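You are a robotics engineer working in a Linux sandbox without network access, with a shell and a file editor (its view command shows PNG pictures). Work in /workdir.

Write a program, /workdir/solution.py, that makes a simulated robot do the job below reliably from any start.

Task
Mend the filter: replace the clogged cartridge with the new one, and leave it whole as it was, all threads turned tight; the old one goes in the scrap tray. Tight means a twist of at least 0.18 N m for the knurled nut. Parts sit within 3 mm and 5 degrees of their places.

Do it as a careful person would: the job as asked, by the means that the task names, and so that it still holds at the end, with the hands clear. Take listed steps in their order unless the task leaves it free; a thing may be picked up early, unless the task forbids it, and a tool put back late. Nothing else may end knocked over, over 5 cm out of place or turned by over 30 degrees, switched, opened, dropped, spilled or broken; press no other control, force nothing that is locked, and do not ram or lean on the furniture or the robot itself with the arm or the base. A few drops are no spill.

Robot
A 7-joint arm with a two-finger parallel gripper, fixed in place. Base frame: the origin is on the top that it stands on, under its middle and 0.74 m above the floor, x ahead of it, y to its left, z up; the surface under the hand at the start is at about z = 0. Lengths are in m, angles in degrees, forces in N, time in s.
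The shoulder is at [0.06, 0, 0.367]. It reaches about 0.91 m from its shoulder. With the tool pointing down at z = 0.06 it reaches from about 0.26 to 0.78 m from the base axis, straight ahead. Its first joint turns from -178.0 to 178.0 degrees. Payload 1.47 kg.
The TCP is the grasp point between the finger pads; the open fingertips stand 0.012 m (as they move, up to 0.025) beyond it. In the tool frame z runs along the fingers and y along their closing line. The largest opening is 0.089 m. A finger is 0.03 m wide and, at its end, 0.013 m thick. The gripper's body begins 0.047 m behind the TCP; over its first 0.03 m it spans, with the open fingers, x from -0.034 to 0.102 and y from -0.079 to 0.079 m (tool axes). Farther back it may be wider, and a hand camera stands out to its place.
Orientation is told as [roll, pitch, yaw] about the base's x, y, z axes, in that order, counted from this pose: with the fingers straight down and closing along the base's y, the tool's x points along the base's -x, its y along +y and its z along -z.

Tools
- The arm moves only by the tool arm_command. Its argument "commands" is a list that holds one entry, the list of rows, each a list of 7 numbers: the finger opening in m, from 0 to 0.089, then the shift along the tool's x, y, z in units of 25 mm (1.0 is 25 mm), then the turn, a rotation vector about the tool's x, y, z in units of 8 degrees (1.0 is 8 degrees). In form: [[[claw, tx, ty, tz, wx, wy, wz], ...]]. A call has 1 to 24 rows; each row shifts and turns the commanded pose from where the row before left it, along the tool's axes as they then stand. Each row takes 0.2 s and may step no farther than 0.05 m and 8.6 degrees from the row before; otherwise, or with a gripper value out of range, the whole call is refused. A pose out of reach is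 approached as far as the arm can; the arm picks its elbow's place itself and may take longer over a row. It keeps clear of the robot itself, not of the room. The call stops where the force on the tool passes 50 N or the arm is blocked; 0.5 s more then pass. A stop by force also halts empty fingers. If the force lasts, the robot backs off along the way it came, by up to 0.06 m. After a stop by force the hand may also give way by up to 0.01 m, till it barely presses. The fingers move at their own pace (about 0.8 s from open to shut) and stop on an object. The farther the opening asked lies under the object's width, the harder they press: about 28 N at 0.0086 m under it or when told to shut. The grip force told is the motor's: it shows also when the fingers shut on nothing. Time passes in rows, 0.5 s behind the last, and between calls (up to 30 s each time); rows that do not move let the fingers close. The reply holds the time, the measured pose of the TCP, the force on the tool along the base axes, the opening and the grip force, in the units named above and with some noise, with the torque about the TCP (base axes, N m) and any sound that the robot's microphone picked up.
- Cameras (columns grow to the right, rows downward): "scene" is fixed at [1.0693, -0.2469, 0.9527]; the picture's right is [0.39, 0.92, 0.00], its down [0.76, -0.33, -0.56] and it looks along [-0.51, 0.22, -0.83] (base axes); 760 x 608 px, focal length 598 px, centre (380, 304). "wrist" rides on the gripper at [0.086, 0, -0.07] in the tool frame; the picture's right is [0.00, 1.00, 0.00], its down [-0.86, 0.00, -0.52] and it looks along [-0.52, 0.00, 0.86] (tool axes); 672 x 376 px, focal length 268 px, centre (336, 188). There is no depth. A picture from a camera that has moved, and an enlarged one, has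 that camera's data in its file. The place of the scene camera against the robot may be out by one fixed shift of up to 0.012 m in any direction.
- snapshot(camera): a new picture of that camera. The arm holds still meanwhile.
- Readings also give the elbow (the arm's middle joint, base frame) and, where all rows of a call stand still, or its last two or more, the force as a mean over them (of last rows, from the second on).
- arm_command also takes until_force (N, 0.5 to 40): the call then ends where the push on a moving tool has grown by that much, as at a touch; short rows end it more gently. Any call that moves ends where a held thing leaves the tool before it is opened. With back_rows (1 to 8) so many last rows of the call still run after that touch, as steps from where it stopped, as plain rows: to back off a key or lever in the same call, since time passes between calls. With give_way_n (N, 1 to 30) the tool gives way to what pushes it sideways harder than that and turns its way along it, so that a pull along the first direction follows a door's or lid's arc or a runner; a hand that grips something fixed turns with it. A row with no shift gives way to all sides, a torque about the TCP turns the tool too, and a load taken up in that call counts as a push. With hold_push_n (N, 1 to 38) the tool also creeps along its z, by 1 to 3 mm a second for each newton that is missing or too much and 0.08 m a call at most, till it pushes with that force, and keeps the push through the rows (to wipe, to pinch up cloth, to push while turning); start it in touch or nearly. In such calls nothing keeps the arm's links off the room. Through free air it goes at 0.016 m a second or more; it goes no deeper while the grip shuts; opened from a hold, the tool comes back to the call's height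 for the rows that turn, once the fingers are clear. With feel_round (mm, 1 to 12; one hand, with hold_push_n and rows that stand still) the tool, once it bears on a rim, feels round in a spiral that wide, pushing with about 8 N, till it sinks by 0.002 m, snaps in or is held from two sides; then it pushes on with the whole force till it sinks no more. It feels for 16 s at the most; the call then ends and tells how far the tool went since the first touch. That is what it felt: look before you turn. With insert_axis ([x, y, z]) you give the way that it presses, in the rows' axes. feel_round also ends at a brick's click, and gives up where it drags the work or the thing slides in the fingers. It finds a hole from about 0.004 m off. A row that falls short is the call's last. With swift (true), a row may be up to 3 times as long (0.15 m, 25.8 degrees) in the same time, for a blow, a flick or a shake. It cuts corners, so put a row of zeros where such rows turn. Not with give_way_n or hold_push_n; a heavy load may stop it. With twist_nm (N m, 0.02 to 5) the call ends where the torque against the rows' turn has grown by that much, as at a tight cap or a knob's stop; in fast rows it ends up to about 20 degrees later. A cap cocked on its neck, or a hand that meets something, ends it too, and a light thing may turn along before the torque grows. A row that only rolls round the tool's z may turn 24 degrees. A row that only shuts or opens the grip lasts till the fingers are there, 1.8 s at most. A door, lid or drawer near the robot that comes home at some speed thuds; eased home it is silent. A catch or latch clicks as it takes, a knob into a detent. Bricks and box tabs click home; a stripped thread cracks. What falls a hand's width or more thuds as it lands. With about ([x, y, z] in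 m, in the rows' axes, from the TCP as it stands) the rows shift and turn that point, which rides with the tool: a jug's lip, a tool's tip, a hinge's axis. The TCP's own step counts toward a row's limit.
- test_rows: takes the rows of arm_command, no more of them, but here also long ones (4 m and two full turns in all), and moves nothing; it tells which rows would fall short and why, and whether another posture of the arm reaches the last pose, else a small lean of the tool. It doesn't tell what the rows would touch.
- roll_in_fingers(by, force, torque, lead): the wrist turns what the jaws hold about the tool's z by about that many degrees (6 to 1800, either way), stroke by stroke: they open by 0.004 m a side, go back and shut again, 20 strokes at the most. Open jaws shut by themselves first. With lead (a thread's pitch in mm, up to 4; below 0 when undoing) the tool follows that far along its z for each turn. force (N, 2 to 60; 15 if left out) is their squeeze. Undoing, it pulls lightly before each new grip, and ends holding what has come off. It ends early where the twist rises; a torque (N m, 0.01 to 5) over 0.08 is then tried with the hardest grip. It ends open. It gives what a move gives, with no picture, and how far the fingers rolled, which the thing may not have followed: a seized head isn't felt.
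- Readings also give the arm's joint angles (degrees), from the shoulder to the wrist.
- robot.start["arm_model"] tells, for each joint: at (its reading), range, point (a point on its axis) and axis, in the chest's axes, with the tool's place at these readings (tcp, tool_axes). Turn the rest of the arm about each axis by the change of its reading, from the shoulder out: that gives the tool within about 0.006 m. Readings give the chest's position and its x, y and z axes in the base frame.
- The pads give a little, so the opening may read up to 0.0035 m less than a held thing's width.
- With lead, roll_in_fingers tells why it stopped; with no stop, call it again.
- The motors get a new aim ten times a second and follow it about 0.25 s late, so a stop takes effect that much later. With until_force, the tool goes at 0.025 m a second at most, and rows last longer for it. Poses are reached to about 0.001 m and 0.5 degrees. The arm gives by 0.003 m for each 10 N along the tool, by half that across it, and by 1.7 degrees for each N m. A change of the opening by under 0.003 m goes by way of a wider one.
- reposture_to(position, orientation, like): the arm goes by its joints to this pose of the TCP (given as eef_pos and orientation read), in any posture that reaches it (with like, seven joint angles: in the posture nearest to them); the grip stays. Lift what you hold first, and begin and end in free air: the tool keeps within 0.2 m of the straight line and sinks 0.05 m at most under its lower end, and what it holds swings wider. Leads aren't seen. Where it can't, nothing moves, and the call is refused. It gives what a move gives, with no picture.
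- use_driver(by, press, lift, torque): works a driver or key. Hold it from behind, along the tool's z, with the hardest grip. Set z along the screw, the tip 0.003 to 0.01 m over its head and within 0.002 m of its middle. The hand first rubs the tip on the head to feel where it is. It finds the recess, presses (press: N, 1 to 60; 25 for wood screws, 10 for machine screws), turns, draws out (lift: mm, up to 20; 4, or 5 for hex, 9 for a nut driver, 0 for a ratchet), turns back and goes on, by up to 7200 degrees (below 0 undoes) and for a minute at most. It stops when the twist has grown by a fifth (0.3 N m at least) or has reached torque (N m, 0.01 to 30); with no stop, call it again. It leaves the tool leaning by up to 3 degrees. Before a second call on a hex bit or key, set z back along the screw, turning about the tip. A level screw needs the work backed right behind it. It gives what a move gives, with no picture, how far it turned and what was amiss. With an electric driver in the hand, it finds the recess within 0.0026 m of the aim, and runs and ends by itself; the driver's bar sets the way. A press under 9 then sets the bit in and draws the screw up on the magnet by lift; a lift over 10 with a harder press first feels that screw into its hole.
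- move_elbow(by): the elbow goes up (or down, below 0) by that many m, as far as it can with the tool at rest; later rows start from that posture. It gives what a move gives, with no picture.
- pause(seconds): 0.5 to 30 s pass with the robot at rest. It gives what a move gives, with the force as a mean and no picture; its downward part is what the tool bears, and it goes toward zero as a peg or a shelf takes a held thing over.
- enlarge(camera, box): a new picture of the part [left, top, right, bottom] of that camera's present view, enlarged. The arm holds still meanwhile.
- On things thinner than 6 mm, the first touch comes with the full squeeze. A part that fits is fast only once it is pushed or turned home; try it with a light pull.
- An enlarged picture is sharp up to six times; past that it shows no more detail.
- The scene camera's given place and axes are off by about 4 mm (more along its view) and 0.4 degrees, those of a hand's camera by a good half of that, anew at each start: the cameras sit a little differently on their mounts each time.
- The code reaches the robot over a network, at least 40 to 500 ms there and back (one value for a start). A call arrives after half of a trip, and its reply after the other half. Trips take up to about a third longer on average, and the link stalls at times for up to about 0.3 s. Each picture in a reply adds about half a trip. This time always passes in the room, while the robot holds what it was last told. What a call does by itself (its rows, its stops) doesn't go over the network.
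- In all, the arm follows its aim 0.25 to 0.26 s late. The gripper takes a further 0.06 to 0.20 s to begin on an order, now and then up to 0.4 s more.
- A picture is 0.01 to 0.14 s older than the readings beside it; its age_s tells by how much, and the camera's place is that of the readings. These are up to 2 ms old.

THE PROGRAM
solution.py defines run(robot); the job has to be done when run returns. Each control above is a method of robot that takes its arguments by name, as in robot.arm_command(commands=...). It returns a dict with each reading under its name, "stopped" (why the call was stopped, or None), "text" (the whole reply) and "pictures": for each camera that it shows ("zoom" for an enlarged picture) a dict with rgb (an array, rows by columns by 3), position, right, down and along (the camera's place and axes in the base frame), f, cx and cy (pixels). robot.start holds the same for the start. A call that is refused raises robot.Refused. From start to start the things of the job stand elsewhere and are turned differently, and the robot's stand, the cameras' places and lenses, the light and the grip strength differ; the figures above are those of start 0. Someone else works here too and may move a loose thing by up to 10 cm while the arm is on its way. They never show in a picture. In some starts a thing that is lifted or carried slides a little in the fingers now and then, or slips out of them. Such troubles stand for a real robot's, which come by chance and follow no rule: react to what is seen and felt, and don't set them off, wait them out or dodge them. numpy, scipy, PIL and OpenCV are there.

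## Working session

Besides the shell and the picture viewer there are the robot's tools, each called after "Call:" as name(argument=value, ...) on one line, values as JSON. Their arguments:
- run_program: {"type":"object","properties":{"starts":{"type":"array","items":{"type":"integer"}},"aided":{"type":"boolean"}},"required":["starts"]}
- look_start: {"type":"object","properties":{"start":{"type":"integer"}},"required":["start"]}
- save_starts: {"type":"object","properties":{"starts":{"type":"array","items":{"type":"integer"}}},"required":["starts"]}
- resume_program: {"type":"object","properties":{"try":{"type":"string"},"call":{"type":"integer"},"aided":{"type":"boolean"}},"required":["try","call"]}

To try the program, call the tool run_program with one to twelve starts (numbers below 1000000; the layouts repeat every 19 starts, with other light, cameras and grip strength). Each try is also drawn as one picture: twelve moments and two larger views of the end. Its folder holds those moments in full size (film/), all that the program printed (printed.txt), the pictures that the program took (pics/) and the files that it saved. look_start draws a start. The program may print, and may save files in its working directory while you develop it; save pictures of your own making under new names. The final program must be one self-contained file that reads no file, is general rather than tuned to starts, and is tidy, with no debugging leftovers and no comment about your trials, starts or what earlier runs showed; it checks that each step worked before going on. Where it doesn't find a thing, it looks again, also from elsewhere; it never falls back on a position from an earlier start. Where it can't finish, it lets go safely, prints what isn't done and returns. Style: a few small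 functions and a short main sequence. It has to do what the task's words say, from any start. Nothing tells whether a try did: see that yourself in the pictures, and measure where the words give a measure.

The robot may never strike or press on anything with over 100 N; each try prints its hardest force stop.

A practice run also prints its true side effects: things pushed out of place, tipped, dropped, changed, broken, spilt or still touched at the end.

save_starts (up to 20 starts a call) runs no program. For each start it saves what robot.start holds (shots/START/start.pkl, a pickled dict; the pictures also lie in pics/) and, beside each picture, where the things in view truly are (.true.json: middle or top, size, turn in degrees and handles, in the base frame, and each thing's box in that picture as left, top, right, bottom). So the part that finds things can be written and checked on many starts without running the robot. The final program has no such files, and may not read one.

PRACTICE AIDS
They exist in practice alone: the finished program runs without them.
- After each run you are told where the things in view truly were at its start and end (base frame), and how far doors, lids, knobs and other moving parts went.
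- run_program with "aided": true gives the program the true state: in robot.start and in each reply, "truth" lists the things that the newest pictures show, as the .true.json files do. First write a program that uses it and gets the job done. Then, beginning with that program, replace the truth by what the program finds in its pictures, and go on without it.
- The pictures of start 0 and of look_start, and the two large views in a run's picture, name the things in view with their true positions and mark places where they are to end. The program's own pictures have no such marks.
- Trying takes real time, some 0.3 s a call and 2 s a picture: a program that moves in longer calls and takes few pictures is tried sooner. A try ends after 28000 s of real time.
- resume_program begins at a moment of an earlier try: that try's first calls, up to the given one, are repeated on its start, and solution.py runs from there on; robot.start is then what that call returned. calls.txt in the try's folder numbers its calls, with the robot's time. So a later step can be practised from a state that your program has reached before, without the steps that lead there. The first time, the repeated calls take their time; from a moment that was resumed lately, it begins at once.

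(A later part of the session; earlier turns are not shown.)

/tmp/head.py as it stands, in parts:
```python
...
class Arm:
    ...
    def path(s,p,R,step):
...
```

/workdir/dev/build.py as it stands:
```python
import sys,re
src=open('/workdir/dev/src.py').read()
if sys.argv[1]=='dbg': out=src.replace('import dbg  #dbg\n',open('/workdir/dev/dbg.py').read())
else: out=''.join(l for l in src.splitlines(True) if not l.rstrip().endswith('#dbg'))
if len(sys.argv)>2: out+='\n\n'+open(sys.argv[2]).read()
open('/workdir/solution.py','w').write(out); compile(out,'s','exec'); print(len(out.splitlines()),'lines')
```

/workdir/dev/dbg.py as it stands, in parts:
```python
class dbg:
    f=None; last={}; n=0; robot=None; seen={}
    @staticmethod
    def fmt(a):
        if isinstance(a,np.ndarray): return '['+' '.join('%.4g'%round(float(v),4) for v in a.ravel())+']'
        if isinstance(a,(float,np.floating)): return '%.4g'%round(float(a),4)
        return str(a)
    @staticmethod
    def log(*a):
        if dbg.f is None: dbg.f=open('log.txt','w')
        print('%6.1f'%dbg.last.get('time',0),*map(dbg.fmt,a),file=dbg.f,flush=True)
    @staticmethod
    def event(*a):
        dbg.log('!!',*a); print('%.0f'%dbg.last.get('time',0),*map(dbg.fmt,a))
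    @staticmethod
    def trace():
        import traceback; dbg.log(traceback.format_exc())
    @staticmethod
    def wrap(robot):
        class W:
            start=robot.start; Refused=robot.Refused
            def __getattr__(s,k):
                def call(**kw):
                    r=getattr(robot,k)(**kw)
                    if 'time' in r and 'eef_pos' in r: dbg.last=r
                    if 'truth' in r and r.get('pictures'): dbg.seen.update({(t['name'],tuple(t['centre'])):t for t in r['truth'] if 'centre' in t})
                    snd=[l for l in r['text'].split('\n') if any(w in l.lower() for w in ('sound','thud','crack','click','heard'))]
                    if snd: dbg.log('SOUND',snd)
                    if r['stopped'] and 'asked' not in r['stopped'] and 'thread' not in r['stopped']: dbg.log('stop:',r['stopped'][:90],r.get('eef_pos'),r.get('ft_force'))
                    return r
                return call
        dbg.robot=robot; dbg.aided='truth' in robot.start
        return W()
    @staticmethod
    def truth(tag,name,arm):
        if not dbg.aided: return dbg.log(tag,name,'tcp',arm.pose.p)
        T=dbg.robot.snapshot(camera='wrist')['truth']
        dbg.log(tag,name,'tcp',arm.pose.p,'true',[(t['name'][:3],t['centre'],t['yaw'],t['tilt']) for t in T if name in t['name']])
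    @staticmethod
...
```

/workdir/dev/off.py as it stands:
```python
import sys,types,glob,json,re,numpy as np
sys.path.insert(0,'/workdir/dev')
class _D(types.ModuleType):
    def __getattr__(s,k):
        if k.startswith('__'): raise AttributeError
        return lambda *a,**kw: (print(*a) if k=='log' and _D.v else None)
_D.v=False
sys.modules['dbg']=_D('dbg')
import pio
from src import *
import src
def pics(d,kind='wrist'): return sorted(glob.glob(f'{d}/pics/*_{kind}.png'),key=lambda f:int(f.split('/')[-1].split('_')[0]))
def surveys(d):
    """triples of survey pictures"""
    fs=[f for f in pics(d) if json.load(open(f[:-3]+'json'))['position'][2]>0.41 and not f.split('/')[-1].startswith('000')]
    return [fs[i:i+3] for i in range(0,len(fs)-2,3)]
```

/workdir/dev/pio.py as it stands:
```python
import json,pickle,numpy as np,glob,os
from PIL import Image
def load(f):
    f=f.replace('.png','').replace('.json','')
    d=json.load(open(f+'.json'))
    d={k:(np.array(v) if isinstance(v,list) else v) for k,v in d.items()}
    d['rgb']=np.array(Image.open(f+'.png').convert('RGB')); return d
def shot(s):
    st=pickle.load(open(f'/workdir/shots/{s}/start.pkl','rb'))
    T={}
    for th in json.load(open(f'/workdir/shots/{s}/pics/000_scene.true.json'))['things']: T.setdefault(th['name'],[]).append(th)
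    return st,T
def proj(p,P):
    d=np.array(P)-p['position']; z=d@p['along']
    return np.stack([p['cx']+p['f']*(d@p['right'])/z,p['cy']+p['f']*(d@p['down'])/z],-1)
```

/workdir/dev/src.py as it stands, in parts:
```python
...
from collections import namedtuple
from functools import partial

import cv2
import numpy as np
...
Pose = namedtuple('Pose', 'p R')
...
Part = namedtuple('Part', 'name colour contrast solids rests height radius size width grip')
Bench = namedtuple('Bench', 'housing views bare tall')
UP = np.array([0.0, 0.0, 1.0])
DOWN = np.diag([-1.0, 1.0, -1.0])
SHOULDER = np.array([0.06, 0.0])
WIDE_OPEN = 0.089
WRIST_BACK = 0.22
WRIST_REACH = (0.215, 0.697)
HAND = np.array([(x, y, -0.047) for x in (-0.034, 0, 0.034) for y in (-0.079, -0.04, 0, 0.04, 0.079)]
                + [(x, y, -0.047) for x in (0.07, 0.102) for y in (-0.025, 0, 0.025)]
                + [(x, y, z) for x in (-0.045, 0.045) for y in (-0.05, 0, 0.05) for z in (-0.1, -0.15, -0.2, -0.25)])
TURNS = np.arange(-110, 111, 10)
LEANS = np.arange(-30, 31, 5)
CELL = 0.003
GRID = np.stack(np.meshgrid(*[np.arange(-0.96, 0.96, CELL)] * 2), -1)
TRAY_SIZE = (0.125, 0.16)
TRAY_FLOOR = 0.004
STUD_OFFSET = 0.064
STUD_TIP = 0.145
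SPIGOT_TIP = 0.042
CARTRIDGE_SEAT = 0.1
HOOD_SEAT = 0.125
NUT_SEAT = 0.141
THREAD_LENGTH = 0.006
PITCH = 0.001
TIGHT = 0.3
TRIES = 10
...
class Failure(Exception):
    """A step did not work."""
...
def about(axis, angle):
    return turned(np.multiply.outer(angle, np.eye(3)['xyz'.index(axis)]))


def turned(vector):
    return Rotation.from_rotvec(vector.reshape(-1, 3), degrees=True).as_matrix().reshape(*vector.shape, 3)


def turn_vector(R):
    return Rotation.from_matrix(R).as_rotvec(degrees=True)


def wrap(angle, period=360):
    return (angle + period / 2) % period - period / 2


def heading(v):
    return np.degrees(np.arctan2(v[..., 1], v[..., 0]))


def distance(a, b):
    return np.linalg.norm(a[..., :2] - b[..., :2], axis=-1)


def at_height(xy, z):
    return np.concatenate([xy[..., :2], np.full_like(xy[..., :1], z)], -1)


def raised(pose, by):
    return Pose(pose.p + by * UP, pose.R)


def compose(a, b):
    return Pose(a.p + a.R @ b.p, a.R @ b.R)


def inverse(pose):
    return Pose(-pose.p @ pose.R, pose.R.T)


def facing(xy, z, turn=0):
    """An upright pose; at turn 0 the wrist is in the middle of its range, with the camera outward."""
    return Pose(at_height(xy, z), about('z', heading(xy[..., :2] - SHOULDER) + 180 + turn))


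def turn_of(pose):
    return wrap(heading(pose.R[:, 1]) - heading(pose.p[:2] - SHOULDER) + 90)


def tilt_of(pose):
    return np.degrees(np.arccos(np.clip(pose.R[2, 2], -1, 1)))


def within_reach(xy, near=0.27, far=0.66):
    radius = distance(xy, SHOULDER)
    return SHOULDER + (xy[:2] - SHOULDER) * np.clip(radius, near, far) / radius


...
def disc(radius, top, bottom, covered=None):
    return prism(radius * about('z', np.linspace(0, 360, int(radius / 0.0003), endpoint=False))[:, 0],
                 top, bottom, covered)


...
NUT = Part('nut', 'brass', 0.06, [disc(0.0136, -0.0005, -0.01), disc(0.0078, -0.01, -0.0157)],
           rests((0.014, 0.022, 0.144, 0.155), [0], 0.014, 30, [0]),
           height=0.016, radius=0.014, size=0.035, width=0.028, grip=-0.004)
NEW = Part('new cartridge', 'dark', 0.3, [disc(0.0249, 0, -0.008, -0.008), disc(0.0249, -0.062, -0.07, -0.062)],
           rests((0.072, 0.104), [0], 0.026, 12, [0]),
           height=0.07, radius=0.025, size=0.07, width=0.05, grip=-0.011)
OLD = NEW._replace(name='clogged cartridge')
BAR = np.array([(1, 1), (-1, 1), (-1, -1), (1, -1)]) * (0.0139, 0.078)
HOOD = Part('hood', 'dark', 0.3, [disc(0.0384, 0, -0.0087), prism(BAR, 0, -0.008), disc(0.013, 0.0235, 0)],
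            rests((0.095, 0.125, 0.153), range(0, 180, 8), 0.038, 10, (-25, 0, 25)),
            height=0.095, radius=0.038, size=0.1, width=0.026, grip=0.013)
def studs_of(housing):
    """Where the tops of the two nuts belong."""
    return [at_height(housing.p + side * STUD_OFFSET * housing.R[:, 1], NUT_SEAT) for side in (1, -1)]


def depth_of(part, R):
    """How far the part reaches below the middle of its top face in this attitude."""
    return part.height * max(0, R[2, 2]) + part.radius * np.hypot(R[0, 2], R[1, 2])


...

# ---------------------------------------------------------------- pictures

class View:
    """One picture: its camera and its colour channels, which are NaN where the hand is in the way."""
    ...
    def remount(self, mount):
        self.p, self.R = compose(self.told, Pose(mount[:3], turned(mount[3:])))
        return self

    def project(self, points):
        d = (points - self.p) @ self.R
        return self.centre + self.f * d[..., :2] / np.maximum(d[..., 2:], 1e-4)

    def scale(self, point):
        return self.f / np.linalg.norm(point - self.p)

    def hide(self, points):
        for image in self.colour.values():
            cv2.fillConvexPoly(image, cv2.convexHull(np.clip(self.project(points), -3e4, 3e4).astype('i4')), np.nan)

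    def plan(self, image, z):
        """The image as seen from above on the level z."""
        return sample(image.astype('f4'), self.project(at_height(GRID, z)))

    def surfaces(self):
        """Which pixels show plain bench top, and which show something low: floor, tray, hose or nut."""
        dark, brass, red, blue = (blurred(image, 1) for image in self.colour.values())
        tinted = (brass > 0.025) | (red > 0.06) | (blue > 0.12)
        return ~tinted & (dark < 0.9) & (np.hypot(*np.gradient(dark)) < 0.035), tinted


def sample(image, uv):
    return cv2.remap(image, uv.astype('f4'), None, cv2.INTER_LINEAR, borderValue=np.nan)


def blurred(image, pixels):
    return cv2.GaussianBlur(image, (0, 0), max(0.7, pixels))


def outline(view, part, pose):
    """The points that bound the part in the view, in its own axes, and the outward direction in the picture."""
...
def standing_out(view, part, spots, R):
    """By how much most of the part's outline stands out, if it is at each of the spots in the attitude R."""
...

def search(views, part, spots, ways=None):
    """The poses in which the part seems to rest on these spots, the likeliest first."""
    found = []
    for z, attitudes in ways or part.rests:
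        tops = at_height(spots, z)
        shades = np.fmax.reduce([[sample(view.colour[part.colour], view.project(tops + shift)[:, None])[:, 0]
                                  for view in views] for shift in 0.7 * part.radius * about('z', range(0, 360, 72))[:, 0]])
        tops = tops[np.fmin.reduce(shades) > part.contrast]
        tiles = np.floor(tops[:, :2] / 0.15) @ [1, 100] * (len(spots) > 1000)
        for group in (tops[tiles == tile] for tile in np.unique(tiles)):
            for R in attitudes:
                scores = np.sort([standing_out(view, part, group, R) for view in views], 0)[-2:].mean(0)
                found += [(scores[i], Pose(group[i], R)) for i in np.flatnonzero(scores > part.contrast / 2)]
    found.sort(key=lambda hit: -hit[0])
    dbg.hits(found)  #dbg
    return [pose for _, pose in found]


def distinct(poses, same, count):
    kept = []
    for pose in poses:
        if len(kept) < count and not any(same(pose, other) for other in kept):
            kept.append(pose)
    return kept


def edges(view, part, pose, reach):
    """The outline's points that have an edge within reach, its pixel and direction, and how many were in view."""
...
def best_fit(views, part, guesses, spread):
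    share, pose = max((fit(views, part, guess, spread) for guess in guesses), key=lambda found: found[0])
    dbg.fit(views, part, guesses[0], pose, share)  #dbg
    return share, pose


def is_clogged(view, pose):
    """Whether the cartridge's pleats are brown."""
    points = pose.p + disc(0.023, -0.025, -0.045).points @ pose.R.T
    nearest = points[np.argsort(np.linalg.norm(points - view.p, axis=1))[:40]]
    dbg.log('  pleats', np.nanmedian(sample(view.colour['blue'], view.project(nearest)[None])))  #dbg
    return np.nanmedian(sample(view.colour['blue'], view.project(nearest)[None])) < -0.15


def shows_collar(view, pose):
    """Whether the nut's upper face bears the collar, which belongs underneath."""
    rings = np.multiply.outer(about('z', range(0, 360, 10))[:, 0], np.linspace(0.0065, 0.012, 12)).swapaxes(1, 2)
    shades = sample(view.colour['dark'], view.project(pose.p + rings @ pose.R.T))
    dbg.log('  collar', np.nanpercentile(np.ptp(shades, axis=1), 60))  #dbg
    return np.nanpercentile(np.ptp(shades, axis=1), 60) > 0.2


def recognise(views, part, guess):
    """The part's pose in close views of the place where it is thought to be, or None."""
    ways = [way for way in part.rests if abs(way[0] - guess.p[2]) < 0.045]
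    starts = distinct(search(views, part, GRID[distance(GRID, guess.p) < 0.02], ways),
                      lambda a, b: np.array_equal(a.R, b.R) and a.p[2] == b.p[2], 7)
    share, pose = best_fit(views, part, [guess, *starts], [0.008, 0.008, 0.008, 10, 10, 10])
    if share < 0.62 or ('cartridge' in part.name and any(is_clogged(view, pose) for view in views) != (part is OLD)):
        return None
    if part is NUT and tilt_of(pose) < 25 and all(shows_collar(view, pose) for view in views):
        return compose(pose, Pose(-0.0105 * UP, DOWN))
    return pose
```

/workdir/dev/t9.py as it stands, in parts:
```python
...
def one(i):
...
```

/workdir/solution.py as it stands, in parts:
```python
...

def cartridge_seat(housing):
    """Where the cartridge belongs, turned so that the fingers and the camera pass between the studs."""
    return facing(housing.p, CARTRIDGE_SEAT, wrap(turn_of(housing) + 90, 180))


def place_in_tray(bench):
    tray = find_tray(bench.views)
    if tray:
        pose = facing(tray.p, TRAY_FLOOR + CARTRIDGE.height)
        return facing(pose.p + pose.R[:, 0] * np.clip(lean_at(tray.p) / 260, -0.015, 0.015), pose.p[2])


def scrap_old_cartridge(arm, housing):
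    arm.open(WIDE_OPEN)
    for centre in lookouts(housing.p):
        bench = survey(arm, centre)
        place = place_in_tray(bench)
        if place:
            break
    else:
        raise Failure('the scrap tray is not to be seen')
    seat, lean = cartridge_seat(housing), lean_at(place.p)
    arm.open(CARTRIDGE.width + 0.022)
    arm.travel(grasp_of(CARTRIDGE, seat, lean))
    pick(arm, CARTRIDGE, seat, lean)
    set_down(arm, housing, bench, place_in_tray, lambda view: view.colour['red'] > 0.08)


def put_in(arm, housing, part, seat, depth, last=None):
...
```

```bash
cd /workdir && cp dev/src.py dev/src_v2a.py && python3 - <<'EOF'
s=open('dev/src.py').read()
def rep(a,b):
    global s
    assert s.count(a)==1,(s.count(a),a)
    s=s.replace(a,b)
rep("from functools import partial\n","from functools import partial\nfrom types import SimpleNamespace\n")
rep("LEANS = np.arange(-30, 31, 5)\n","LEANS = np.arange(-180, 180, 5)\n")
rep("TRAY_FLOOR = 0.004\n","FILTER_RADIUS = 0.095\n")
rep("    return Pose(a.p + a.R @ b.p, a.R @ b.R)","    return Pose(a.p + a.R @ b.p, a.R @ b.R)")
rep("    return wrap(heading(pose.R[:, 1]) - heading(pose.p[:2] - SHOULDER) + 90)","    return wrap(heading(pose.R[..., 1]) - heading(pose.p[..., :2] - SHOULDER) + 90)")
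rep('''def within_reach(xy, near=0.27, far=0.66):
    radius = distance(xy, SHOULDER)
    return SHOULDER + (xy[:2] - SHOULDER) * np.clip(radius, near, far) / radius
''','''def squared(pose):
    """The pose made exactly upright, lying or upside down, if it nearly is."""
    excess, axis = wrap(tilt_of(pose), 90), about('z', heading(pose.R[:, 2]))[:, 1]
    return Pose(pose.p, turned(-excess * axis) @ pose.R) if abs(excess) < 15 else pose
''')
rep("NEW = Part('new cartridge', 'dark', 0.3,","NEW = Part('new cartridge', 'dark', 0.5,")
rep("HOOD = Part('hood', 'dark', 0.3,","HOOD = Part('hood', 'dark', 0.5,")
a=s.index("def depth_of(part, R):"); b=s.index("# ---------------------------------------------------------------- pictures")
s=s[:a]+'''def cartridge_seat(housing):
    """Where the cartridge belongs, turned so that the fingers pass between the studs."""
    return facing(housing.p, CARTRIDGE_SEAT, wrap(turn_of(housing) + 90, 180))


def middle_of(part, pose):
    return pose.p - part.height / 2 * pose.R[:, 2]


def depth_of(part, R):
    """How far the part reaches below the middle of its top face in this attitude."""
    return part.height * np.maximum(0, R[..., 2, 2]) + part.radius * np.hypot(R[..., 0, 2], R[..., 1, 2])


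def is_on_bench(part, pose):
    return pose.p[2] - depth_of(part, pose.R) < 0.015


def grasp_of(part, pose, lean=0):
    """The tool's pose that holds the part, leaning about the closing line, with the fingertips off the ground."""
    R = pose.R @ about('y', lean) @ DOWN
    pad = pose.p + (part.grip + 0.007 * abs(np.sin(np.radians(lean))))[..., None] * pose.R[..., 2]
    lowest = pose.p[2] - depth_of(part, pose.R) + 0.002 + 0.008 * abs(R[..., 2, 2]) + 0.015 * abs(R[..., 2, 0])
    pad[..., 2] = np.maximum(pad[..., 2], lowest)
    return Pose(pad - 0.016 * R[..., 2], R)


'''+s[b:]
a=s.index("def search(views, part, spots, ways=None):"); b=s.index("def distinct(")
s=s[:a]+'''def search(views, part, spots, ways):
    """The poses in which the part seems to rest on these spots in one of these ways, the likeliest first."""
    def best_two(scores):
        return np.sort(np.nan_to_num(scores), 0)[-2:].mean(0)

    found, ring = [], 0.7 * part.radius * about('z', range(0, 360, 72))[:, 0]
    tiles = np.floor(spots / 0.15) @ [1, 100] * (np.ptp(spots, axis=0).max() > 0.15)
    for tile, (z, attitudes) in product(np.unique(tiles), ways):
        tops = at_height(spots[tiles == tile], z)
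        shades = [sample(view.colour[part.colour], view.project(tops[:, None] + ring)) for view in views]
        tops = tops[best_two(np.fmax.reduce(shades, 2)) > part.contrast]
        for R in attitudes if len(tops) else []:
            scores = best_two([standing_out(view, part, tops, R) for view in views])
            found += [(scores[i], Pose(tops[i], R)) for i in np.flatnonzero(scores > 0.4 * part.contrast)]
    found.sort(key=lambda hit: -hit[0])
    dbg.hits(found)  #dbg
    return [pose for _, pose in found]


'''+s[b:]
rep("from functools import partial\n","from functools import partial\nfrom itertools import product\n")
rep("axis=1), 60) > 0.2","axis=1), 60) > 0.35")
a=s.index("def recognise(views, part, guess):")
s=s[:a]+'''def recognise(views, part, guess):
    """The part's pose in close views of the place where it is thought to be, or None."""
    spread = [0.008, 0.008, 0.008, 10, 10, 10]
    share, pose = best_fit(views, part, [guess], spread)
    if share < 0.85:
        ways = [way for way in part.rests if abs(way[0] - guess.p[2]) < 0.045]
        starts = distinct(search(views, part, GRID[distance(GRID, guess.p) < 0.02], ways),
                          lambda a, b: np.array_equal(a.R, b.R) and a.p[2] == b.p[2], 7)
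        share, pose = best_fit(views, part, [guess, *starts], spread)
    if share < 0.55 or ('cartridge' in part.name and any(is_clogged(view, pose) for view in views) != (part is OLD)):
        return None
    if part is NUT and tilt_of(pose) < 25 and all(shows_collar(view, pose) for view in views):
        return best_fit(views, part, [Pose(pose.p - 0.0105 * UP, DOWN)], [0.003, 0.003, 0.003, 0, 0, 0])[1]
    return squared(pose)


# ---------------------------------------------------------------- the arm

def polar(tool):
    """The tool's pose as azimuth, radius, height, tilt and turn of the wrist."""
    azimuth = heading(tool.p[:2] - SHOULDER)
    R = about('z', -azimuth - 180) @ tool.R @ DOWN
    tilt = np.degrees(np.cross(UP, R[:, 2]) / np.sinc(np.arccos(min(1, R[2, 2])) / np.pi))
    return np.array([azimuth, distance(tool.p, SHOULDER), tool.p[2], *tilt, heading((turned(-tilt) @ R)[:, 0])])


def from_polar(c):
    round_base = about('z', c[0])
    return Pose(at_height(SHOULDER, c[2]) + round_base[:, 0] * c[1],
                round_base @ about('z', 180) @ turned(c[3:6]) @ about('z', c[6]) @ DOWN)


class Arm:
    """The robot's moves, grip and hand camera; held is the part in the fingers, hold its pose in the tool's axes."""

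    def __init__(self, robot):
        self.robot = robot
        self.read(robot.start)
        self.claw, self.held, self.hold = WIDE_OPEN, None, None
        self.white, self.mount = None, np.zeros(6)
        self.camera = View(robot.start['pictures']['wrist'])
        self.eye = compose(inverse(self.pose), self.camera.told)

    def read(self, reply):
        roll, pitch, yaw = reply['orientation']
        self.pose = Pose(np.array(reply['eef_pos']), about('z', yaw) @ about('y', pitch) @ about('x', roll) @ DOWN)
        self.gap, self.wrist = reply['finger_gap'], reply['joint angles'][6]
        return reply['stopped'] or ''

    def send(self, steps, **options):
        """Run rows; tells why they were stopped, if they were."""
        stopped = self.read(self.robot.arm_command(commands=[[[self.claw, *step] for step in steps]], **options))
        if self.held and (self.gap < self.held.width / 2 or 'left the tool' in stopped):
            part, self.held = self.held, None
            raise Failure(f'the {part.name} slipped out of the fingers')
        return stopped

    def steps_to(self, goal, stride):
        """Rows that lead round the base to the goal and keep the wrist within its range."""
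        a, b = polar(self.pose), polar(goal)
        a[6] = wrap(a[6] + self.wrist) - self.wrist
        if abs(wrap(b[6] - a[6])) < 20:
            b[6] = a[6] + wrap(b[6] - a[6])
        d = b - a
        length = np.linalg.norm([np.radians(d[0]) * max(a[1], b[1]), d[1], d[2]])
        angle = abs(d[0]) + abs(d[6]) + np.linalg.norm(d[3:6])
        poses = [from_polar(c) for c in np.linspace(a, b, 2 + int(max(length / stride, angle / 8.4)))]
        steps = [compose(inverse(before), after) for before, after in zip(poses, poses[1:])]
        return [[*(p / 0.025).tolist(), *(turn_vector(R) / 8).tolist()] for p, R in steps] + [[0] * 6] * 2

    def move(self, goal, stride, **options):
        """Go to the goal; tells whether something stopped the tool on the way."""
        for _ in range(3):
            steps = self.steps_to(goal, stride)
            if any(self.send(steps[i:i + 24], **options) for i in range(0, len(steps), 24)):
                return True
            if np.linalg.norm(self.pose.p - goal.p) < 0.005:
                return False
            dbg.log('short', goal.p, self.pose.p)  #dbg
        raise Failure('the arm does not get to its goal')

    def glide(self, goal, stride, **options):
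        if self.move(goal, stride, **options):
            dbg.log('MET', goal.p, self.pose.p, options)  #dbg
            raise Failure('the hand met something on its way')

    def settle(self, goal):
        for _ in range(4):
            p, R = compose(inverse(self.pose), goal)
            if np.linalg.norm(p) < 0.0005 and np.linalg.norm(turn_vector(R)) < 0.4:
                break
            self.lower(compose(self.pose, Pose(0.8 * p, turned(0.8 * turn_vector(R)))), 8)

    def safe_height(self):
        return 0.17 + (self.held.height + np.linalg.norm(self.hold.p) if self.held else 0.03)

    def rise(self):
        if self.pose.p[2] < self.safe_height() - 0.003:
            self.glide(Pose(at_height(self.pose.p, self.safe_height()), self.pose.R), 0.015)

    def travel(self, goal):
        """Go over everything on the bench to above the goal."""
        self.rise()
        self.glide(Pose(at_height(goal.p, max(goal.p[2], self.safe_height())), goal.R), 0.015 if self.held else 0.035)

    def circle(self, centre, z, turns):
        """Stop at each of these turns of the wrist, as nearly above the centre as the arm reaches."""
        out = centre[:2] - SHOULDER
        centre = SHOULDER + out * np.clip(np.linalg.norm(out), 0.27, 0.65) / np.linalg.norm(out)
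        for turn in sorted(turns, reverse=bool(self.wrist < 0)):
            p, R = facing(centre, z, turn)
            self.travel(Pose(p, R @ DOWN))
            yield turn

    def lower(self, goal, force=6):
        self.glide(goal, 0.005, until_force=force)

    def touch_down(self, goal, force=4):
        """Sink slowly till something bears the tool; tells how far above the goal that is."""
        self.move(raised(goal, -0.005), 0.0015, until_force=force)
        return self.pose.p[2] - goal.p[2]

    def open(self, width):
        self.claw, self.held = min(width, WIDE_OPEN), None
        self.send([[0] * 6])

    def withdraw(self):
        """Take the hand up and open it wide."""
        self.open(max(self.claw, self.gap + 0.01))
        self.rise()
        self.open(WIDE_OPEN)

    def grip(self, part):
        self.claw = 0.0
        self.send([[0] * 6])
        if abs(self.gap - part.width) > 0.004:
            dbg.log('BADGRIP', part.name, self.gap)  #dbg
            raise Failure(f'the fingers did not get the {part.name}')
        self.held = part

    def roll(self, by, **options):
        """Roll the nut between the fingers along its thread; tells how far, and whether its twist ended that."""
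        reply = self.robot.roll_in_fingers(by=float(np.clip(by, -1800, 1800)), force=60,
                                           lead=float(np.sign(by) * PITCH * 1000), **options)
        stopped = self.read(reply)
        self.held = NUT if abs(self.gap - NUT.width) < 0.004 else None
        self.claw = 0.0 if self.held else NUT.width + 0.013
        return reply['fingers rolled'], 'torque' in stopped

    def look(self, point=None, size=None):
        """A picture of the hand camera, enlarged round the point if one is given, with the fingers masked."""
        if point is None:
            picture = self.robot.snapshot(camera='wrist')['pictures']['wrist']
        else:
            self.camera.p, self.camera.R = compose(self.pose, self.eye)
            half, frame = size * self.camera.scale(point), self.camera.colour['dark'].shape[::-1]
            middle = np.clip(self.camera.project(point), 0, frame)
            box = np.clip([middle - half, middle + half], 0, frame)
            picture = self.robot.enlarge(camera='wrist', box=box.ravel().tolist())['pictures']['zoom']
        view = View(picture, self.white, self.mount)
        inner, tip = self.gap / 2, np.interp(self.gap, [0.04, WIDE_OPEN], [0.027, 0.015])
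        for side in (-1, 1):
            finger = [(x, side * y, z) for x in (-0.018, 0.018)
                      for y, z in ((inner, tip), (inner + 0.017, tip), (inner, -0.02), (0.083, -0.045))]
            view.hide(self.pose.p + finger @ self.pose.R.T)
        return view

    def look_past(self):
        """A whole picture of the hand camera, with the held part masked too."""
        view = self.look()
        if self.held:
            p, R = compose(self.pose, self.hold)
            solids = [*self.held.solids, disc(self.held.radius + 0.005, 0.005, -self.held.height - 0.008)]
            view.hide(p + 1.1 * np.concatenate([solid.points for solid in solids]) @ R.T)
        return view


# ---------------------------------------------------------------- the bench

def cell_of(xy):
    i = np.clip(np.rint((xy[..., :2] - GRID[0, 0]) / CELL).astype(int), 0, len(GRID) - 1)
    return i[..., 1], i[..., 0]


def clear_of(mask):
    """How far each cell lies outside the mask; negative inside it."""
    outside, inside = (cv2.distanceTransform(cells.astype('u1'), cv2.DIST_L2, 5) for cells in (~mask, mask))
    return (outside - inside) * CELL


def patches_of(mask, shrink, grow):
    return clear_of(clear_of(mask) < -shrink) <= grow


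def lookouts(centre):
    """The centre, then places round it from which to look again."""
    radial = facing(centre, 0).R[:2, :2]
    return [centre[:2] + radial @ shift for shift in ((0, 0), (0.18, 0), (-0.18, 0), (0, 0.1), (0, -0.1))]


def look_round(arm, centre):
    return [arm.look_past() for _ in arm.circle(centre, max(0.36, arm.safe_height() + 0.11), (-85, 0, 85))]


def survey(arm, housing, centre):
    """Look round from above the centre: the pictures, the bare bench top, and what may be tall."""
    views, bare, low = look_round(arm, centre), False, False
    for view in views:
        plain, tinted = (view.plan(mask, 0) > 0.9 for mask in view.surfaces())
        patches = cv2.connectedComponents(plain.astype('u1'), connectivity=4)[1]
        bare = bare | patches_of(plain & np.isin(patches, patches[distance(GRID, centre) < 0.12]), 0.02, 0.02)
        low = low | patches_of(tinted, 0.004, 0.016)
    off_axis = distance(GRID, housing.p)
    studs = np.min([distance(GRID, stud) for stud in studs_of(housing)], 0) < 0.015
    return Bench(housing, views, bare, np.where(off_axis < FILTER_RADIUS, studs | (off_axis < 0.04), ~(bare | low)))


def best_way(bench, part, tools, merit):
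    """The index of the tool's pose within reach that best combines its merit with room for the hand."""
    tips = [(x, side * (part.width / 2 + 0.022), 0.02) for x in (-0.015, 0.015) for side in (-1, 1)]
    points = tools.p[..., None, :] + np.r_[HAND, tips] @ tools.R.swapaxes(-1, -2)
    tall, low = (np.where(points[..., 2] < level, clear_of(mask)[cell_of(points)], 1).min(-1)
                 for mask, level in ((bench.tall, 0.2), (~bench.bare, 0.045)))
    wrist, turn = distance(tools.p - WRIST_BACK * tools.R[..., 2], SHOULDER), abs(turn_of(tools))
    score = (merit + np.minimum(tall, 0.04) + 0.5 * np.minimum(low, 0.02) - 3e-5 * turn
             - 10 * abs(wrist - np.clip(wrist, *WRIST_REACH)) - 0.01 * np.maximum(turn - 130, 0))
    best = np.unravel_index(score.argmax(), score.shape)
    dbg.way(bench, part, points[best], cell_of, tall[best], low[best], wrist[best], turn[best])  #dbg
    return best


def find_tray(views):
    """The middle of the red tray, or None."""
    red = (np.fmax.reduce([view.plan(view.colour['red'], 0.02) for view in views]) > 0.15).astype('u1')
    for border in cv2.findContours(cv2.morphologyEx(red, cv2.MORPH_OPEN, np.ones((3, 3))),
                                   cv2.RETR_EXTERNAL, cv2.CHAIN_APPROX_NONE)[0]:
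        middle, size, _ = cv2.minAreaRect(border)
        dbg.log('  tray?', GRID[0, 0] + CELL * np.array(middle), np.sort(size) * CELL)  #dbg
        if abs(np.sort(size) * CELL - TRAY_SIZE).max() < 0.03:
            return GRID[0, 0] + CELL * np.array(middle)


# ---------------------------------------------------------------- finding things

def nut_pair(views):
    """The pose of the hood between two nuts that stand as far apart as the studs, or None."""
    hits = search(views, NUT, GRID[distance(GRID, SHOULDER) < 0.78], [(NUT_SEAT - 0.002, [np.eye(3)])])
    nuts = [pose.p for pose in distinct(hits, lambda a, b: distance(a.p, b.p) < 0.022, 6)]
    for i, a in enumerate(nuts):
        for b in nuts[:i]:
            if abs(distance(a, b) - 2 * STUD_OFFSET) < 0.012:
                return Pose(at_height((a + b) / 2, HOOD_SEAT), about('z', heading(a - b) + 90))


def calibrate(arm, rough):
    """Measure the nuts from several sides: gives the hood's pose, or None, and corrects the hand camera's mount."""
    def housing(x):
        return compose(rough, Pose(at_height(x, 0), about('z', x[2])))

    def miss(x):
        studs = studs_of(housing(x))
        return np.concatenate([(view.remount(x[3:]).project(studs[k]) - uv) / view.scale(studs[k])
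                               for view, k, uv in sights])

    sights = []
    for _ in arm.circle(rough.p, arm.safe_height(), (-100, -45, 45, 100)):
        for k, stud in enumerate(studs_of(rough)):
            view = arm.look(stud, 0.024)
            share, nut = best_fit([view], NUT, [Pose(stud, np.eye(3))], [0.006, 0.006, 0, 0, 0, 0])
            if share > 0.55:
                sights.append((view, k, view.project(nut.p)))
    if len(sights) < 6:
        return None
    spread = np.array([0.01, 0.01, 5, 0.003, 0.003, 0.003, 0.25, 0.25, 0.25])
    x = least_squares(lambda x: np.r_[np.arcsinh(miss(x) / 0.0003), x / spread], np.zeros(9), x_scale=spread).x
    dbg.log('calib', housing(x).p, heading(housing(x).R[:, 1]), 'mount', x[3:6] * 1000, x[6:], 'rms', miss(x).std() * 1000, len(sights))  #dbg
    if np.median(abs(miss(x))) > 0.0005:
        return None
    arm.mount = x[3:]
    return facing(housing(x).p, HOOD_SEAT, wrap(turn_of(housing(x)), 180))


def guesses(arm, housing, part):
    """Poses in which the part seems to rest on the bench or the filter, as seen from one lookout after another."""
    step = 1 if part is NUT else 2
    for centre in lookouts(housing.p):
        bench = survey(arm, housing, centre)
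        where = (clear_of(bench.bare) < 0.09) & (distance(GRID, housing.p) < 0.45) & (distance(GRID, SHOULDER) < 0.85)
        hits = [pose for pose in search(bench.views, part, GRID[::step, ::step][where[::step, ::step]], part.rests)
                if is_on_bench(part, pose) or distance(pose.p, housing.p) < FILTER_RADIUS]
        yield from distinct(hits, lambda a, b: distance(middle_of(part, a), middle_of(part, b)) < 0.6 * part.size, 4)


def find(arm, housing, part, last, twin):
    """Where the part is now, looking first where it was last; twin is the pose of its like, if there is one."""
    arm.withdraw()
    for guess in chain([last] if last else [], guesses(arm, housing, part)):
        dbg.guess(part, guess)  #dbg
        if not twin or np.linalg.norm(guess.p - twin.p) > 0.025:
            middle = middle_of(part, guess)
            pose = recognise([arm.look(middle, part.size) for _ in arm.circle(middle, 0.25, (-60, 60))], part, guess)
            if pose:
                dbg.log('found', part.name, middle_of(part, pose), 'tilt', tilt_of(pose), 'yaw', heading(pose.R[:, 1]) - 90)  #dbg
                dbg.truth('   truth', part.name, arm)  #dbg
                half_turned = last and pose.R[:, 1] @ last.R[:, 1] < 0
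                return Pose(pose.p, pose.R @ about('z', 180)) if half_turned else pose
    raise Failure(f'the {part.name} is not to be seen')


# ---------------------------------------------------------------- picking up and putting down

def plan_grasp(bench, part, pose):
    """The part's pose, turned about its axis to the closing line that suits the hand, and the tool's lean."""
    if part is not HOOD and not is_on_bench(part, pose) and tilt_of(pose) < 15:
        return Pose(pose.p, cartridge_seat(bench.housing).R), 0
    spins = np.arange(0, 360, 180 if part is HOOD else 5)[:, None]
    attitudes = pose.R @ about('z', spins)
    tools = grasp_of(part, Pose(pose.p, attitudes), LEANS)
    pitch = np.degrees(np.arctan2(tools.R[..., 2, 0], -tools.R[..., 2, 2]))
    merit = (-0.0004 * abs(LEANS) - 0.02 * (abs(LEANS - 10) > 15) - 0.02 * np.maximum(abs(LEANS - 15), 45)
             - 0.05 * np.maximum(abs(pitch - 15), 45) - abs(tools.R[..., 2, 1]) - 0.001 * spins * (part is HOOD))
    itself = (distance(GRID, middle_of(part, pose)) < 0.9 * part.size) & (distance(GRID, bench.housing.p) > FILTER_RADIUS)
    i, k = best_way(bench._replace(bare=bench.bare | itself, tall=bench.tall & ~itself), part, tools, merit)
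    return Pose(pose.p, attitudes[i, 0]), LEANS[k]


def pick(arm, bench, part, pose):
    """Come down on the part, see that it is still there, grip it and lift it clear."""
    pose, lean = plan_grasp(bench, part, pose)
    dbg.log('pick', part.name, 'lean', lean, 'turn', turn_of(pose))  #dbg
    hover = raised(grasp_of(part, pose, lean), 0.06)
    arm.travel(hover)
    arm.lower(hover)
    upward = abs(pose.R[2])
    share, pose = best_fit([arm.look(middle_of(part, pose), part.size)], part, [pose],
                           np.r_[0.005 * (1.1 - upward), 3 * upward])
    if share < 0.45:
        raise Failure(f'the {part.name} is no longer where it was seen')
    grasp = grasp_of(part, pose, lean)
    arm.open(part.width + 0.022)
    arm.lower(raised(grasp, 0.03))
    arm.settle(raised(grasp, 0.03))
    arm.lower(grasp)
    arm.settle(grasp)
    arm.hold = compose(inverse(grasp), pose)
    arm.grip(part)
    arm.glide(raised(arm.pose, 0.035), 0.004, until_force=15)
    arm.rise()


def lean_of(hold):
    """How far the fingers lean from the axis of the held part."""
    return np.degrees(np.arctan2(hold.R[0, 2], -hold.R[2, 2]))


def best_place(arm, bench, spots, merit, tilts):
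    """The pose in which to put the held part on one of the spots, at one of the tilts."""
    part = arm.held
    R = facing(spots[:, None, None], 0, TURNS[:, None]).R @ about('y', tilts)
    p = at_height(spots[:, None, None] + part.height * R[..., :2, 2], 0) + depth_of(part, R)[..., None] * UP
    best = best_way(bench, part, compose(Pose(p, R), arm.hold and inverse(arm.hold)), merit[:, None, None] - 0.002 * abs(tilts))
    return Pose(p[best], R[best])


def place_on_bench(arm, bench):
    """A bare place near by; a part that is held upside down is first stood on its edge."""
    need, lean = arm.held.radius + 0.02, lean_of(arm.hold)
    bare, radius = clear_of(~bench.bare), distance(GRID, SHOULDER)
    fitting = (bare > need) & (radius > 0.28) & (radius < 0.66) & (distance(GRID, bench.housing.p) > FILTER_RADIUS + need)
    spots = GRID[::4, ::4][fitting[::4, ::4]]
    merit = 0.3 * np.minimum(bare[cell_of(spots)], 0.09) - 0.07 * distance(spots, arm.pose.p)
    tilt = 0 if abs(lean - 15) < 70 else -90 * np.sign(lean)
    return best_place(arm, bench, spots, merit, np.array([tilt])) if len(spots) else None


def place_in_tray(arm, bench):
    tray = find_tray(bench.views)
    if tray is not None:
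        spots = GRID[distance(GRID, tray) < 0.02]
        return best_place(arm, bench, spots, -0.3 * distance(spots, tray), np.arange(0, 35, 5))


def is_free(view, surface, point):
    """Whether all that the view shows round the point is the wanted surface."""
    shown = np.isfinite(view.plan(blurred(view.colour['dark'], 2), 0)) & (distance(GRID, point) < 0.034)
    dbg.log('landing', shown.sum(), np.sum(view.plan(surface(view), 0)[shown] < 0.5))  #dbg
    return np.sum(view.plan(surface(view), 0)[shown] < 0.5) <= 0.15 * shown.sum()


def set_down(choose, surface, arm, bench):
    """Carry the held part to the place that choose finds, see that it is still free, and leave it there."""
    part = arm.held
    for centre in lookouts(bench.housing.p):
        pose = choose(arm, bench)
        if pose:
            tool = compose(pose, inverse(arm.hold))
            dbg.log('place', part.name, pose.p, 'tilt', tilt_of(pose), 'turn', turn_of(pose))  #dbg
            arm.travel(tool)
            if (is_free(arm.look_past(), surface, middle_of(part, pose))
                    and not arm.move(raised(tool, 0.025), 0.005, until_force=4) and arm.touch_down(tool) < 0.02):
                dbg.log('set down', part.name, arm.pose.p[2] - tool.p[2])  #dbg
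                arm.open(part.width + 0.022)
                return pose
            dbg.event('LANDING', part.name, arm.pose.p[2] - tool.p[2])  #dbg
        bench = survey(arm, bench.housing, centre)
    raise Failure(f'no place was found for the {part.name}')


park = partial(set_down, place_on_bench, lambda view: view.surfaces()[0])
scrap = partial(set_down, place_in_tray, lambda view: view.colour['red'] > 0.08)


def aim_at(arm, seat):
    """Measure how the held part sits in the fingers; gives the tool's pose that brings it to the seat."""
    part, guess = arm.held, compose(arm.pose, arm.hold)
    view = arm.look(guess.p - 0.2 * part.height * UP, 0.7 * part.size)
    share, pose = best_fit([view], part, [raised(guess, -slide) for slide in (0, 0.005, 0.01)],
                           [0.003, 0.001, 0.004, 0.5, 2, 1 * (part is HOOD)])
    dbg.log('hold', part.name, compose(inverse(arm.pose), pose).p * 1000, turn_vector(compose(inverse(arm.pose), pose).R @ DOWN), share)  #dbg
    dbg.truth('   in hand', part.name, arm)  #dbg
    if share > 0.4:
        arm.hold = compose(inverse(arm.pose), pose)
    return compose(seat, inverse(arm.hold))


def insert(seat, depth, arm, _bench):
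    """Lower the held part to its seat, over a stud or spigot that it meets at this depth above it."""
    part = arm.held
    arm.travel(compose(seat, inverse(arm.hold)))
    goal = aim_at(arm, seat)
    for _ in range(4):
        arm.lower(raised(goal, depth + 0.008))
        goal = aim_at(arm, seat)
        arm.settle(raised(goal, depth + 0.004))
        left = arm.touch_down(goal, 5)
        dbg.log('touch', part.name, left * 1000, (arm.pose.p - goal.p)[:2] * 1000)  #dbg
        if left > depth - 0.005:
            arm.send([[0] * 6] * 5, hold_push_n=5, feel_round=4, insert_axis=(-UP @ arm.pose.R).tolist())
            left = arm.pose.p[2] - goal.p[2]
            dbg.log('feel', part.name, left * 1000, (arm.pose.p - goal.p)[:2] * 1000)  #dbg
        if 0.003 < left < depth - 0.003:
            left = arm.touch_down(Pose(at_height(arm.pose.p, goal.p[2]), arm.pose.R), 10)
            dbg.log('push', part.name, left * 1000, (arm.pose.p - goal.p)[:2] * 1000)  #dbg
        if left < 0.004:
            arm.open(part.width + 0.016)
            return seat
        dbg.event('INSERT', part.name, left)  #dbg
        arm.glide(Pose(at_height(arm.pose.p, goal.p[2] + depth + 0.008), arm.pose.R), 0.004)
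    raise Failure(f'the {part.name} does not go to its seat')


# ---------------------------------------------------------------- the nuts

def over_nut(arm, stud, turn):
    """Put the open fingers round the nut on this stud; tells how far the nut stands above its seat."""
    seat = facing(stud, NUT_SEAT, turn)
    hover = raised(grasp_of(NUT, seat), 0.047)
    arm.open(NUT.width + 0.025)
    arm.travel(hover)
    share, nut = best_fit([arm.look(stud, 0.028)], NUT, [seat, raised(seat, THREAD_LENGTH)], [1e-4, 1e-4, 0.005, 0, 0, 0])
    dbg.log('height', (nut.p - stud) * 1000, share)  #dbg
    if share < 0.4:
        raise Failure('there is no nut on the stud')
    grasp = raised(grasp_of(NUT, seat), max(nut.p[2] - NUT_SEAT, 0))
    arm.hold = compose(inverse(grasp_of(NUT, seat)), seat)
    arm.open(NUT.width + 0.013)
    arm.lower(grasp)
    arm.settle(grasp)
    return nut.p[2] - NUT_SEAT


def unscrew(arm, stud):
    """Turn the nut off its stud and lift it clear."""
    for _ in range(TRIES):
        left = max(THREAD_LENGTH - over_nut(arm, stud, -70), 0)
        arm.roll(-360 * (left / PITCH + 1))
        dbg.nut('undo', arm, stud)  #dbg
        if arm.held and not arm.move(raised(arm.pose, 0.02), 0.004, until_force=10):
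            return arm.rise()
    raise Failure('the nut does not come off')


def run_down(arm, stud):
    """Screw the nut to a quarter turn above the hood, counting the turns and checking the count by eye."""
    left = THREAD_LENGTH
    for _ in range(TRIES):
        seen = over_nut(arm, stud, 70)
        left = left if abs(seen - left) < PITCH else seen
        rolled, stiff = arm.roll(max(360 * left / PITCH - 90, 6), torque=TIGHT)
        dbg.nut('down', arm, stud)  #dbg
        left -= PITCH * rolled / 360
        if left < (PITCH if stiff else 0.3 * PITCH):
            return
    raise Failure('the nut does not go down its thread')


# ---------------------------------------------------------------- bringing a part to its place

def take(arm, bench, part, pose):
    """Get the part into the fingers: a nut on a stud is unscrewed, anything else is picked up."""
    for stud in studs_of(bench.housing):
        if part is NUT and distance(pose.p, stud) < 0.004 and abs(pose.p[2] - stud[2]) < 0.011:
            return unscrew(arm, stud)
    pick(arm, bench, part, pose)


def bring(job, part, pose, leave, arrived, twin=None):
    """Find the part, take it and leave it, till it is seen to have arrived; gives its pose there.

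    A part that could only be taken at a slant, or that would not go to its place, is first stood on the bench.
    """
    arm = job.arm
    for _ in range(TRIES):
        stuck = arm.held
        if not stuck:
            pose = find(arm, job.housing, part, pose, twin)
            if arrived(pose):
                return pose
        try:
            bench = survey(arm, job.housing, pose.p)
            if not stuck:
                take(arm, bench, part, pose)
            pose = park(arm, bench) if stuck or abs(lean_of(arm.hold) - 10) > 18 else leave(arm, bench)
        except Failure as trouble:
            dbg.event('RETRY', trouble, arm.pose.p); dbg.trace()  #dbg
            print(f'Trying again: {trouble}.')
    raise Failure(f'the {part.name} does not get to its place')


def put_aside(job, part, pose, twin=None):
    def arrived(pose):
        return is_on_bench(part, pose) and distance(middle_of(part, pose), job.housing.p) > FILTER_RADIUS + part.radius

    return bring(job, part, pose, park, arrived, twin)


def put_in(job, part, pose, seat, meets, twin=None):
    """Bring the part to its seat; it meets the stud or spigot when its top is at the given height."""
    def arrived(pose):
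        return np.linalg.norm(pose.p - seat.p) < 0.003 and tilt_of(pose) < 5

    return bring(job, part, pose, partial(insert, seat, meets - seat.p[2]), arrived, twin)


# ---------------------------------------------------------------- the steps

def find_the_filter(job):
    arm = job.arm
    scene = View(arm.robot.start['pictures']['scene'])
    rough = nut_pair([scene])
    in_view = scene.p - scene.R[:, 2] * scene.p[2] / scene.R[2, 2]
    for centre in [*([rough.p] if rough else []), *lookouts(in_view)]:
        arm.white = None
        views = look_round(arm, centre)
        arm.white, rough = views[0].white, nut_pair(views)
        job.housing = rough and calibrate(arm, rough)
        if job.housing:
            return
    raise Failure('the filter with its two nuts is not to be seen')


def take_the_nuts_off(job):
    job.nuts = [facing(stud, NUT_SEAT) for stud in studs_of(job.housing)]
    for k in (0, 1):
        job.nuts[k] = put_aside(job, NUT, job.nuts[k], twin=job.nuts[1 - k])


def take_the_hood_off(job):
    job.hood = put_aside(job, HOOD, job.housing)


def scrap_the_clogged_cartridge(job):
    def arrived(pose):
        tray = find_tray(look_round(job.arm, pose.p)) if is_on_bench(OLD, pose) else None
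        return tray is not None and distance(middle_of(OLD, pose), tray) < 0.06

    bring(job, OLD, cartridge_seat(job.housing), scrap, arrived)


def put_the_new_cartridge_in(job):
    put_in(job, NEW, None, cartridge_seat(job.housing), SPIGOT_TIP + NEW.height)


def put_the_hood_on(job):
    put_in(job, HOOD, job.hood, job.housing, STUD_TIP + 0.008)


def put_the_nuts_on(job):
    for k, stud in enumerate(studs_of(job.housing)):
        start = facing(stud, NUT_SEAT + THREAD_LENGTH)
        job.nuts[k] = put_in(job, NUT, job.nuts[k], start, STUD_TIP + NUT.height, twin=job.nuts[1 - k])
        run_down(job.arm, stud)


def tighten_the_nuts(job):
    """Turn the nuts by turns, so that the hood stays level, till each has borne the twist three times."""
    stops = [0, 0]
    for _ in range(2 * TRIES):
        for k, stud in enumerate(studs_of(job.housing)):
            seated = over_nut(job.arm, stud, 70) < 1.5 * PITCH
            stops[k] += job.arm.roll(45, torque=TIGHT)[1] and seated
            dbg.nut('alt%d' % k, job.arm, stud)  #dbg
        if min(stops) >= 3:
            return
    raise Failure('the nuts do not get tight')


def clear_the_hand(job):
    """Leave whatever is held on the bench, and take the hand away."""
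    arm = job.arm
    try:
        if arm.held:
            park(arm, survey(arm, job.housing, job.housing.p))
        arm.withdraw()
        arm.glide(Pose(at_height(arm.pose.p, max(arm.pose.p[2], 0.28)), arm.pose.R), 0.02)
    except (Failure, arm.robot.Refused) as trouble:
        print(f'The hand could not be cleared: {trouble}.')


def run(robot):
    robot = dbg.wrap(robot)  #dbg
    job = SimpleNamespace(arm=Arm(robot))
    to_do = [find_the_filter, take_the_nuts_off, take_the_hood_off, scrap_the_clogged_cartridge,
             put_the_new_cartridge_in, put_the_hood_on, put_the_nuts_on, tighten_the_nuts]
    try:
        while to_do:
            dbg.log('=====', to_do[0].__name__)  #dbg
            to_do[0](job)
            to_do.pop(0)
        print('The filter is mended.')
    except (Failure, robot.Refused) as trouble:
        dbg.trace()  #dbg
        print(f'Stopped: {trouble}. Not done:', ', '.join(step.__name__.replace('_', ' ') for step in to_do))
    clear_the_hand(job)
'''
rep("from itertools import product\n","from itertools import chain, product\n")
rep("arm.hold and inverse(arm.hold)","inverse(arm.hold)")
open('dev/src.py','w').write(s)

d=open('dev/dbg.py').read()
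a=d.index("    @staticmethod\n    def fit("); b=d.index("    @staticmethod\n    def nut(")
d=d[:a]+'''    @staticmethod
    def fit(views,part,guess,pose,share):
        ims=[]
        for v in views:
            pts,_=outline(v,part,pose); P=pose.p+pts@pose.R.T
            goal=edges(v,part,pose,.0012)[1]
            im=(v.rgb*(.6+.4*np.isfinite(v.colour['dark'])[...,None])).astype('u1').copy()
            for q in v.project(P): cv2.circle(im,tuple(int(x) for x in np.rint(q*8).clip(-9999,9999)),12,(0,255,0),-1,cv2.LINE_AA,3)
            for q in goal: cv2.circle(im,tuple(int(x) for x in np.rint(q*8).clip(-9999,9999)),12,(255,0,255),-1,cv2.LINE_AA,3)
            ims.append(cv2.resize(im,(im.shape[1]*376//im.shape[0],376),interpolation=cv2.INTER_AREA))
        dbg.n+=1; cv2.imwrite('fit%03d_%s.jpg'%(dbg.n,part.name.split()[0]),np.hstack(ims)[...,::-1])
        dbg.log('  fit%03d'%dbg.n,part.name,len(views),(pose.p-guess.p)*1000,'tilt %.1f'%tilt_of(pose),'share %.2f'%share)
    H={}
    @staticmethod
    def hits(found):
        if len(found)>0: dbg.H.update({tuple(p.p)+tuple(p.R[:,1]):s for s,p in found[:20000]})
    @staticmethod
    def guess(part,g):
        dbg.log('guess',part.name,g.p,'tilt %.0f'%tilt_of(g),'score',dbg.H.get(tuple(g.p)+tuple(g.R[:,1])))
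    @staticmethod
    def way(b,part,hand,cell_of,tall,low,wrist,turn):
        im=np.zeros((*b.bare.shape,3),'u1')+60; im[b.bare]=(150,220,150); im[b.tall]=(120,40,120)
        for q in hand: i,j=cell_of(q); cv2.circle(im,(int(j),int(i)),1,(0,0,255) if q[2]<.2 else (255,128,0),-1)
        dbg.n+=1; cv2.imwrite('fit%03d_map.jpg'%dbg.n,im[::-1,260:])
        dbg.log('  way%03d'%dbg.n,part.name,'room',tall,low,'wrist',wrist,'turn',turn)
'''+d[b:d.index("    @staticmethod\n    def scene(")]
d=d.replace("if name in t['name']])","if name.split()[-1] in t['name']])")
d=d.replace("if 'truth' in r and r.get('pictures'): dbg.seen.update({(t['name'],tuple(t['centre'])):t for t in r['truth'] if 'centre' in t})","if 'truth' in r and r.get('pictures'): dbg.T=r['truth']")
d=d.replace("        T=dbg.robot.snapshot(camera='wrist')['truth']\n        dbg.log(tag,name","        T=dbg.T\n        dbg.log(tag,name")
d=d.replace("import traceback; dbg.log(traceback.format_exc())","import traceback,sys; dbg.log('trace',' > '.join(f.name for f in traceback.extract_tb(sys.exc_info()[2])))")
open('dev/dbg.py','w').write(d)
EOF
python3 dev/build.py dbg && cat > dev/t10.py <<'EOF'
import sys,pickle,time; sys.path.insert(0,'/workdir/dev')
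from off import *
# scene-camera nut pair on saved starts
for s in sorted(int(x) for x in __import__('os').listdir('/workdir/shots')):
    st,T=pio.shot(s); t=time.time(); r=nut_pair([View(st['pictures']['scene'])])
    c=np.array(T['filter hood'][0]['centre'])
    print(s,None if r is None else '%.1f'%(1000*distance(r.p,c)),'%.1fs'%(time.time()-t),end=' | ')
EOF
OMP_NUM_THREADS=1 python3 dev/t10.py
```

```text
1049 lines
0 1.1 0.7s | 1 8.1 0.7s | 2 6.8 0.4s | 3 9.1 0.6s | 4 12.8 0.7s | 5 11.4 0.5s | 6 4.5 0.6s | 7 3.2 0.6s | 8 5.0 0.6s | 9 15.2 0.5s | 10 12.9 0.7s | 11 12.0 0.4s | 12 9.1 0.5s | 13 13.5 0.6s | 14 14.1 0.6s | 15 16.3 0.7s | 16 12.7 0.7s | 17 14.5 0.4s | 18 5.6 0.4s | 
```

Call:
run_program(starts=[0,6], aided=true)

```text
start 0: the program ran to its end; ended at 2234 s after 667 calls; force stops 0; side effects: none; picture: runs/023_start0/film.png
truly, at the start (base frame, m): new cartridge middle [0.699, -0.058, 0.035], turned -28.0 degrees; filter hood middle [0.55, 0.02, 0.09], turned 0.0 degrees; knurled nut middle [0.486, 0.02, 0.133], turned 0.0 degrees; knurled nut middle [0.614, 0.02, 0.133], turned 0.0 degrees; clogged cartridge middle [0.55, 0.02, 0.065], turned 0.0 degrees; scrap tray top [0.847, -0.001, 0.004], turned 14.0 degrees; leaflet middle [0.237, 0.383, 0.133], turned 13.0 degrees
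truly, at the end (base frame, m): new cartridge middle [0.55, 0.02, 0.065], turned -16.0 degrees; filter hood middle [0.551, 0.021, 0.09], turned 0.0 degrees; knurled nut middle [0.486, 0.02, 0.133], turned 48.0 degrees; knurled nut middle [0.614, 0.02, 0.133], turned -136.0 degrees; clogged cartridge middle [0.859, -0.001, 0.039], turned -20.0 degrees
1448 INSERT nut 0.0084
1467 INSERT nut 0.0046
The filter is mended.

start 6: the program ran to its end; ended at 1729 s after 575 calls; force stops 0; side effects: none; picture: runs/023_start6/film.png
truly, at the start (base frame, m): new cartridge middle [0.554, 0.417, 0.035], turned -154.0 degrees; filter hood middle [0.403, 0.375, 0.09], turned -135.0 degrees; knurled nut middle [0.448, 0.42, 0.133], turned -135.0 degrees; knurled nut middle [0.358, 0.33, 0.133], turned -135.0 degrees; clogged cartridge middle [0.403, 0.375, 0.065], turned -135.0 degrees; scrap tray top [0.283, 0.165, 0.004], turned -114.0 degrees; scrap tray middle [0.283, 0.165, 0.018], turned -114.0 degrees
truly, at the end (base frame, m): new cartridge middle [0.403, 0.375, 0.065], turned -149.0 degrees; filter hood middle [0.403, 0.376, 0.09], turned -135.0 degrees; knurled nut middle [0.448, 0.42, 0.133], turned -138.0 degrees; knurled nut middle [0.358, 0.33, 0.133], turned 49.0 degrees; clogged cartridge middle [0.276, 0.155, 0.039], turned 156.0 degrees; scrap tray top [0.284, 0.165, 0.004], turned -114.0 degrees; scrap tray middle [0.284, 0.165, 0.018], turned -114.0 degrees
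The filter is mended.
```

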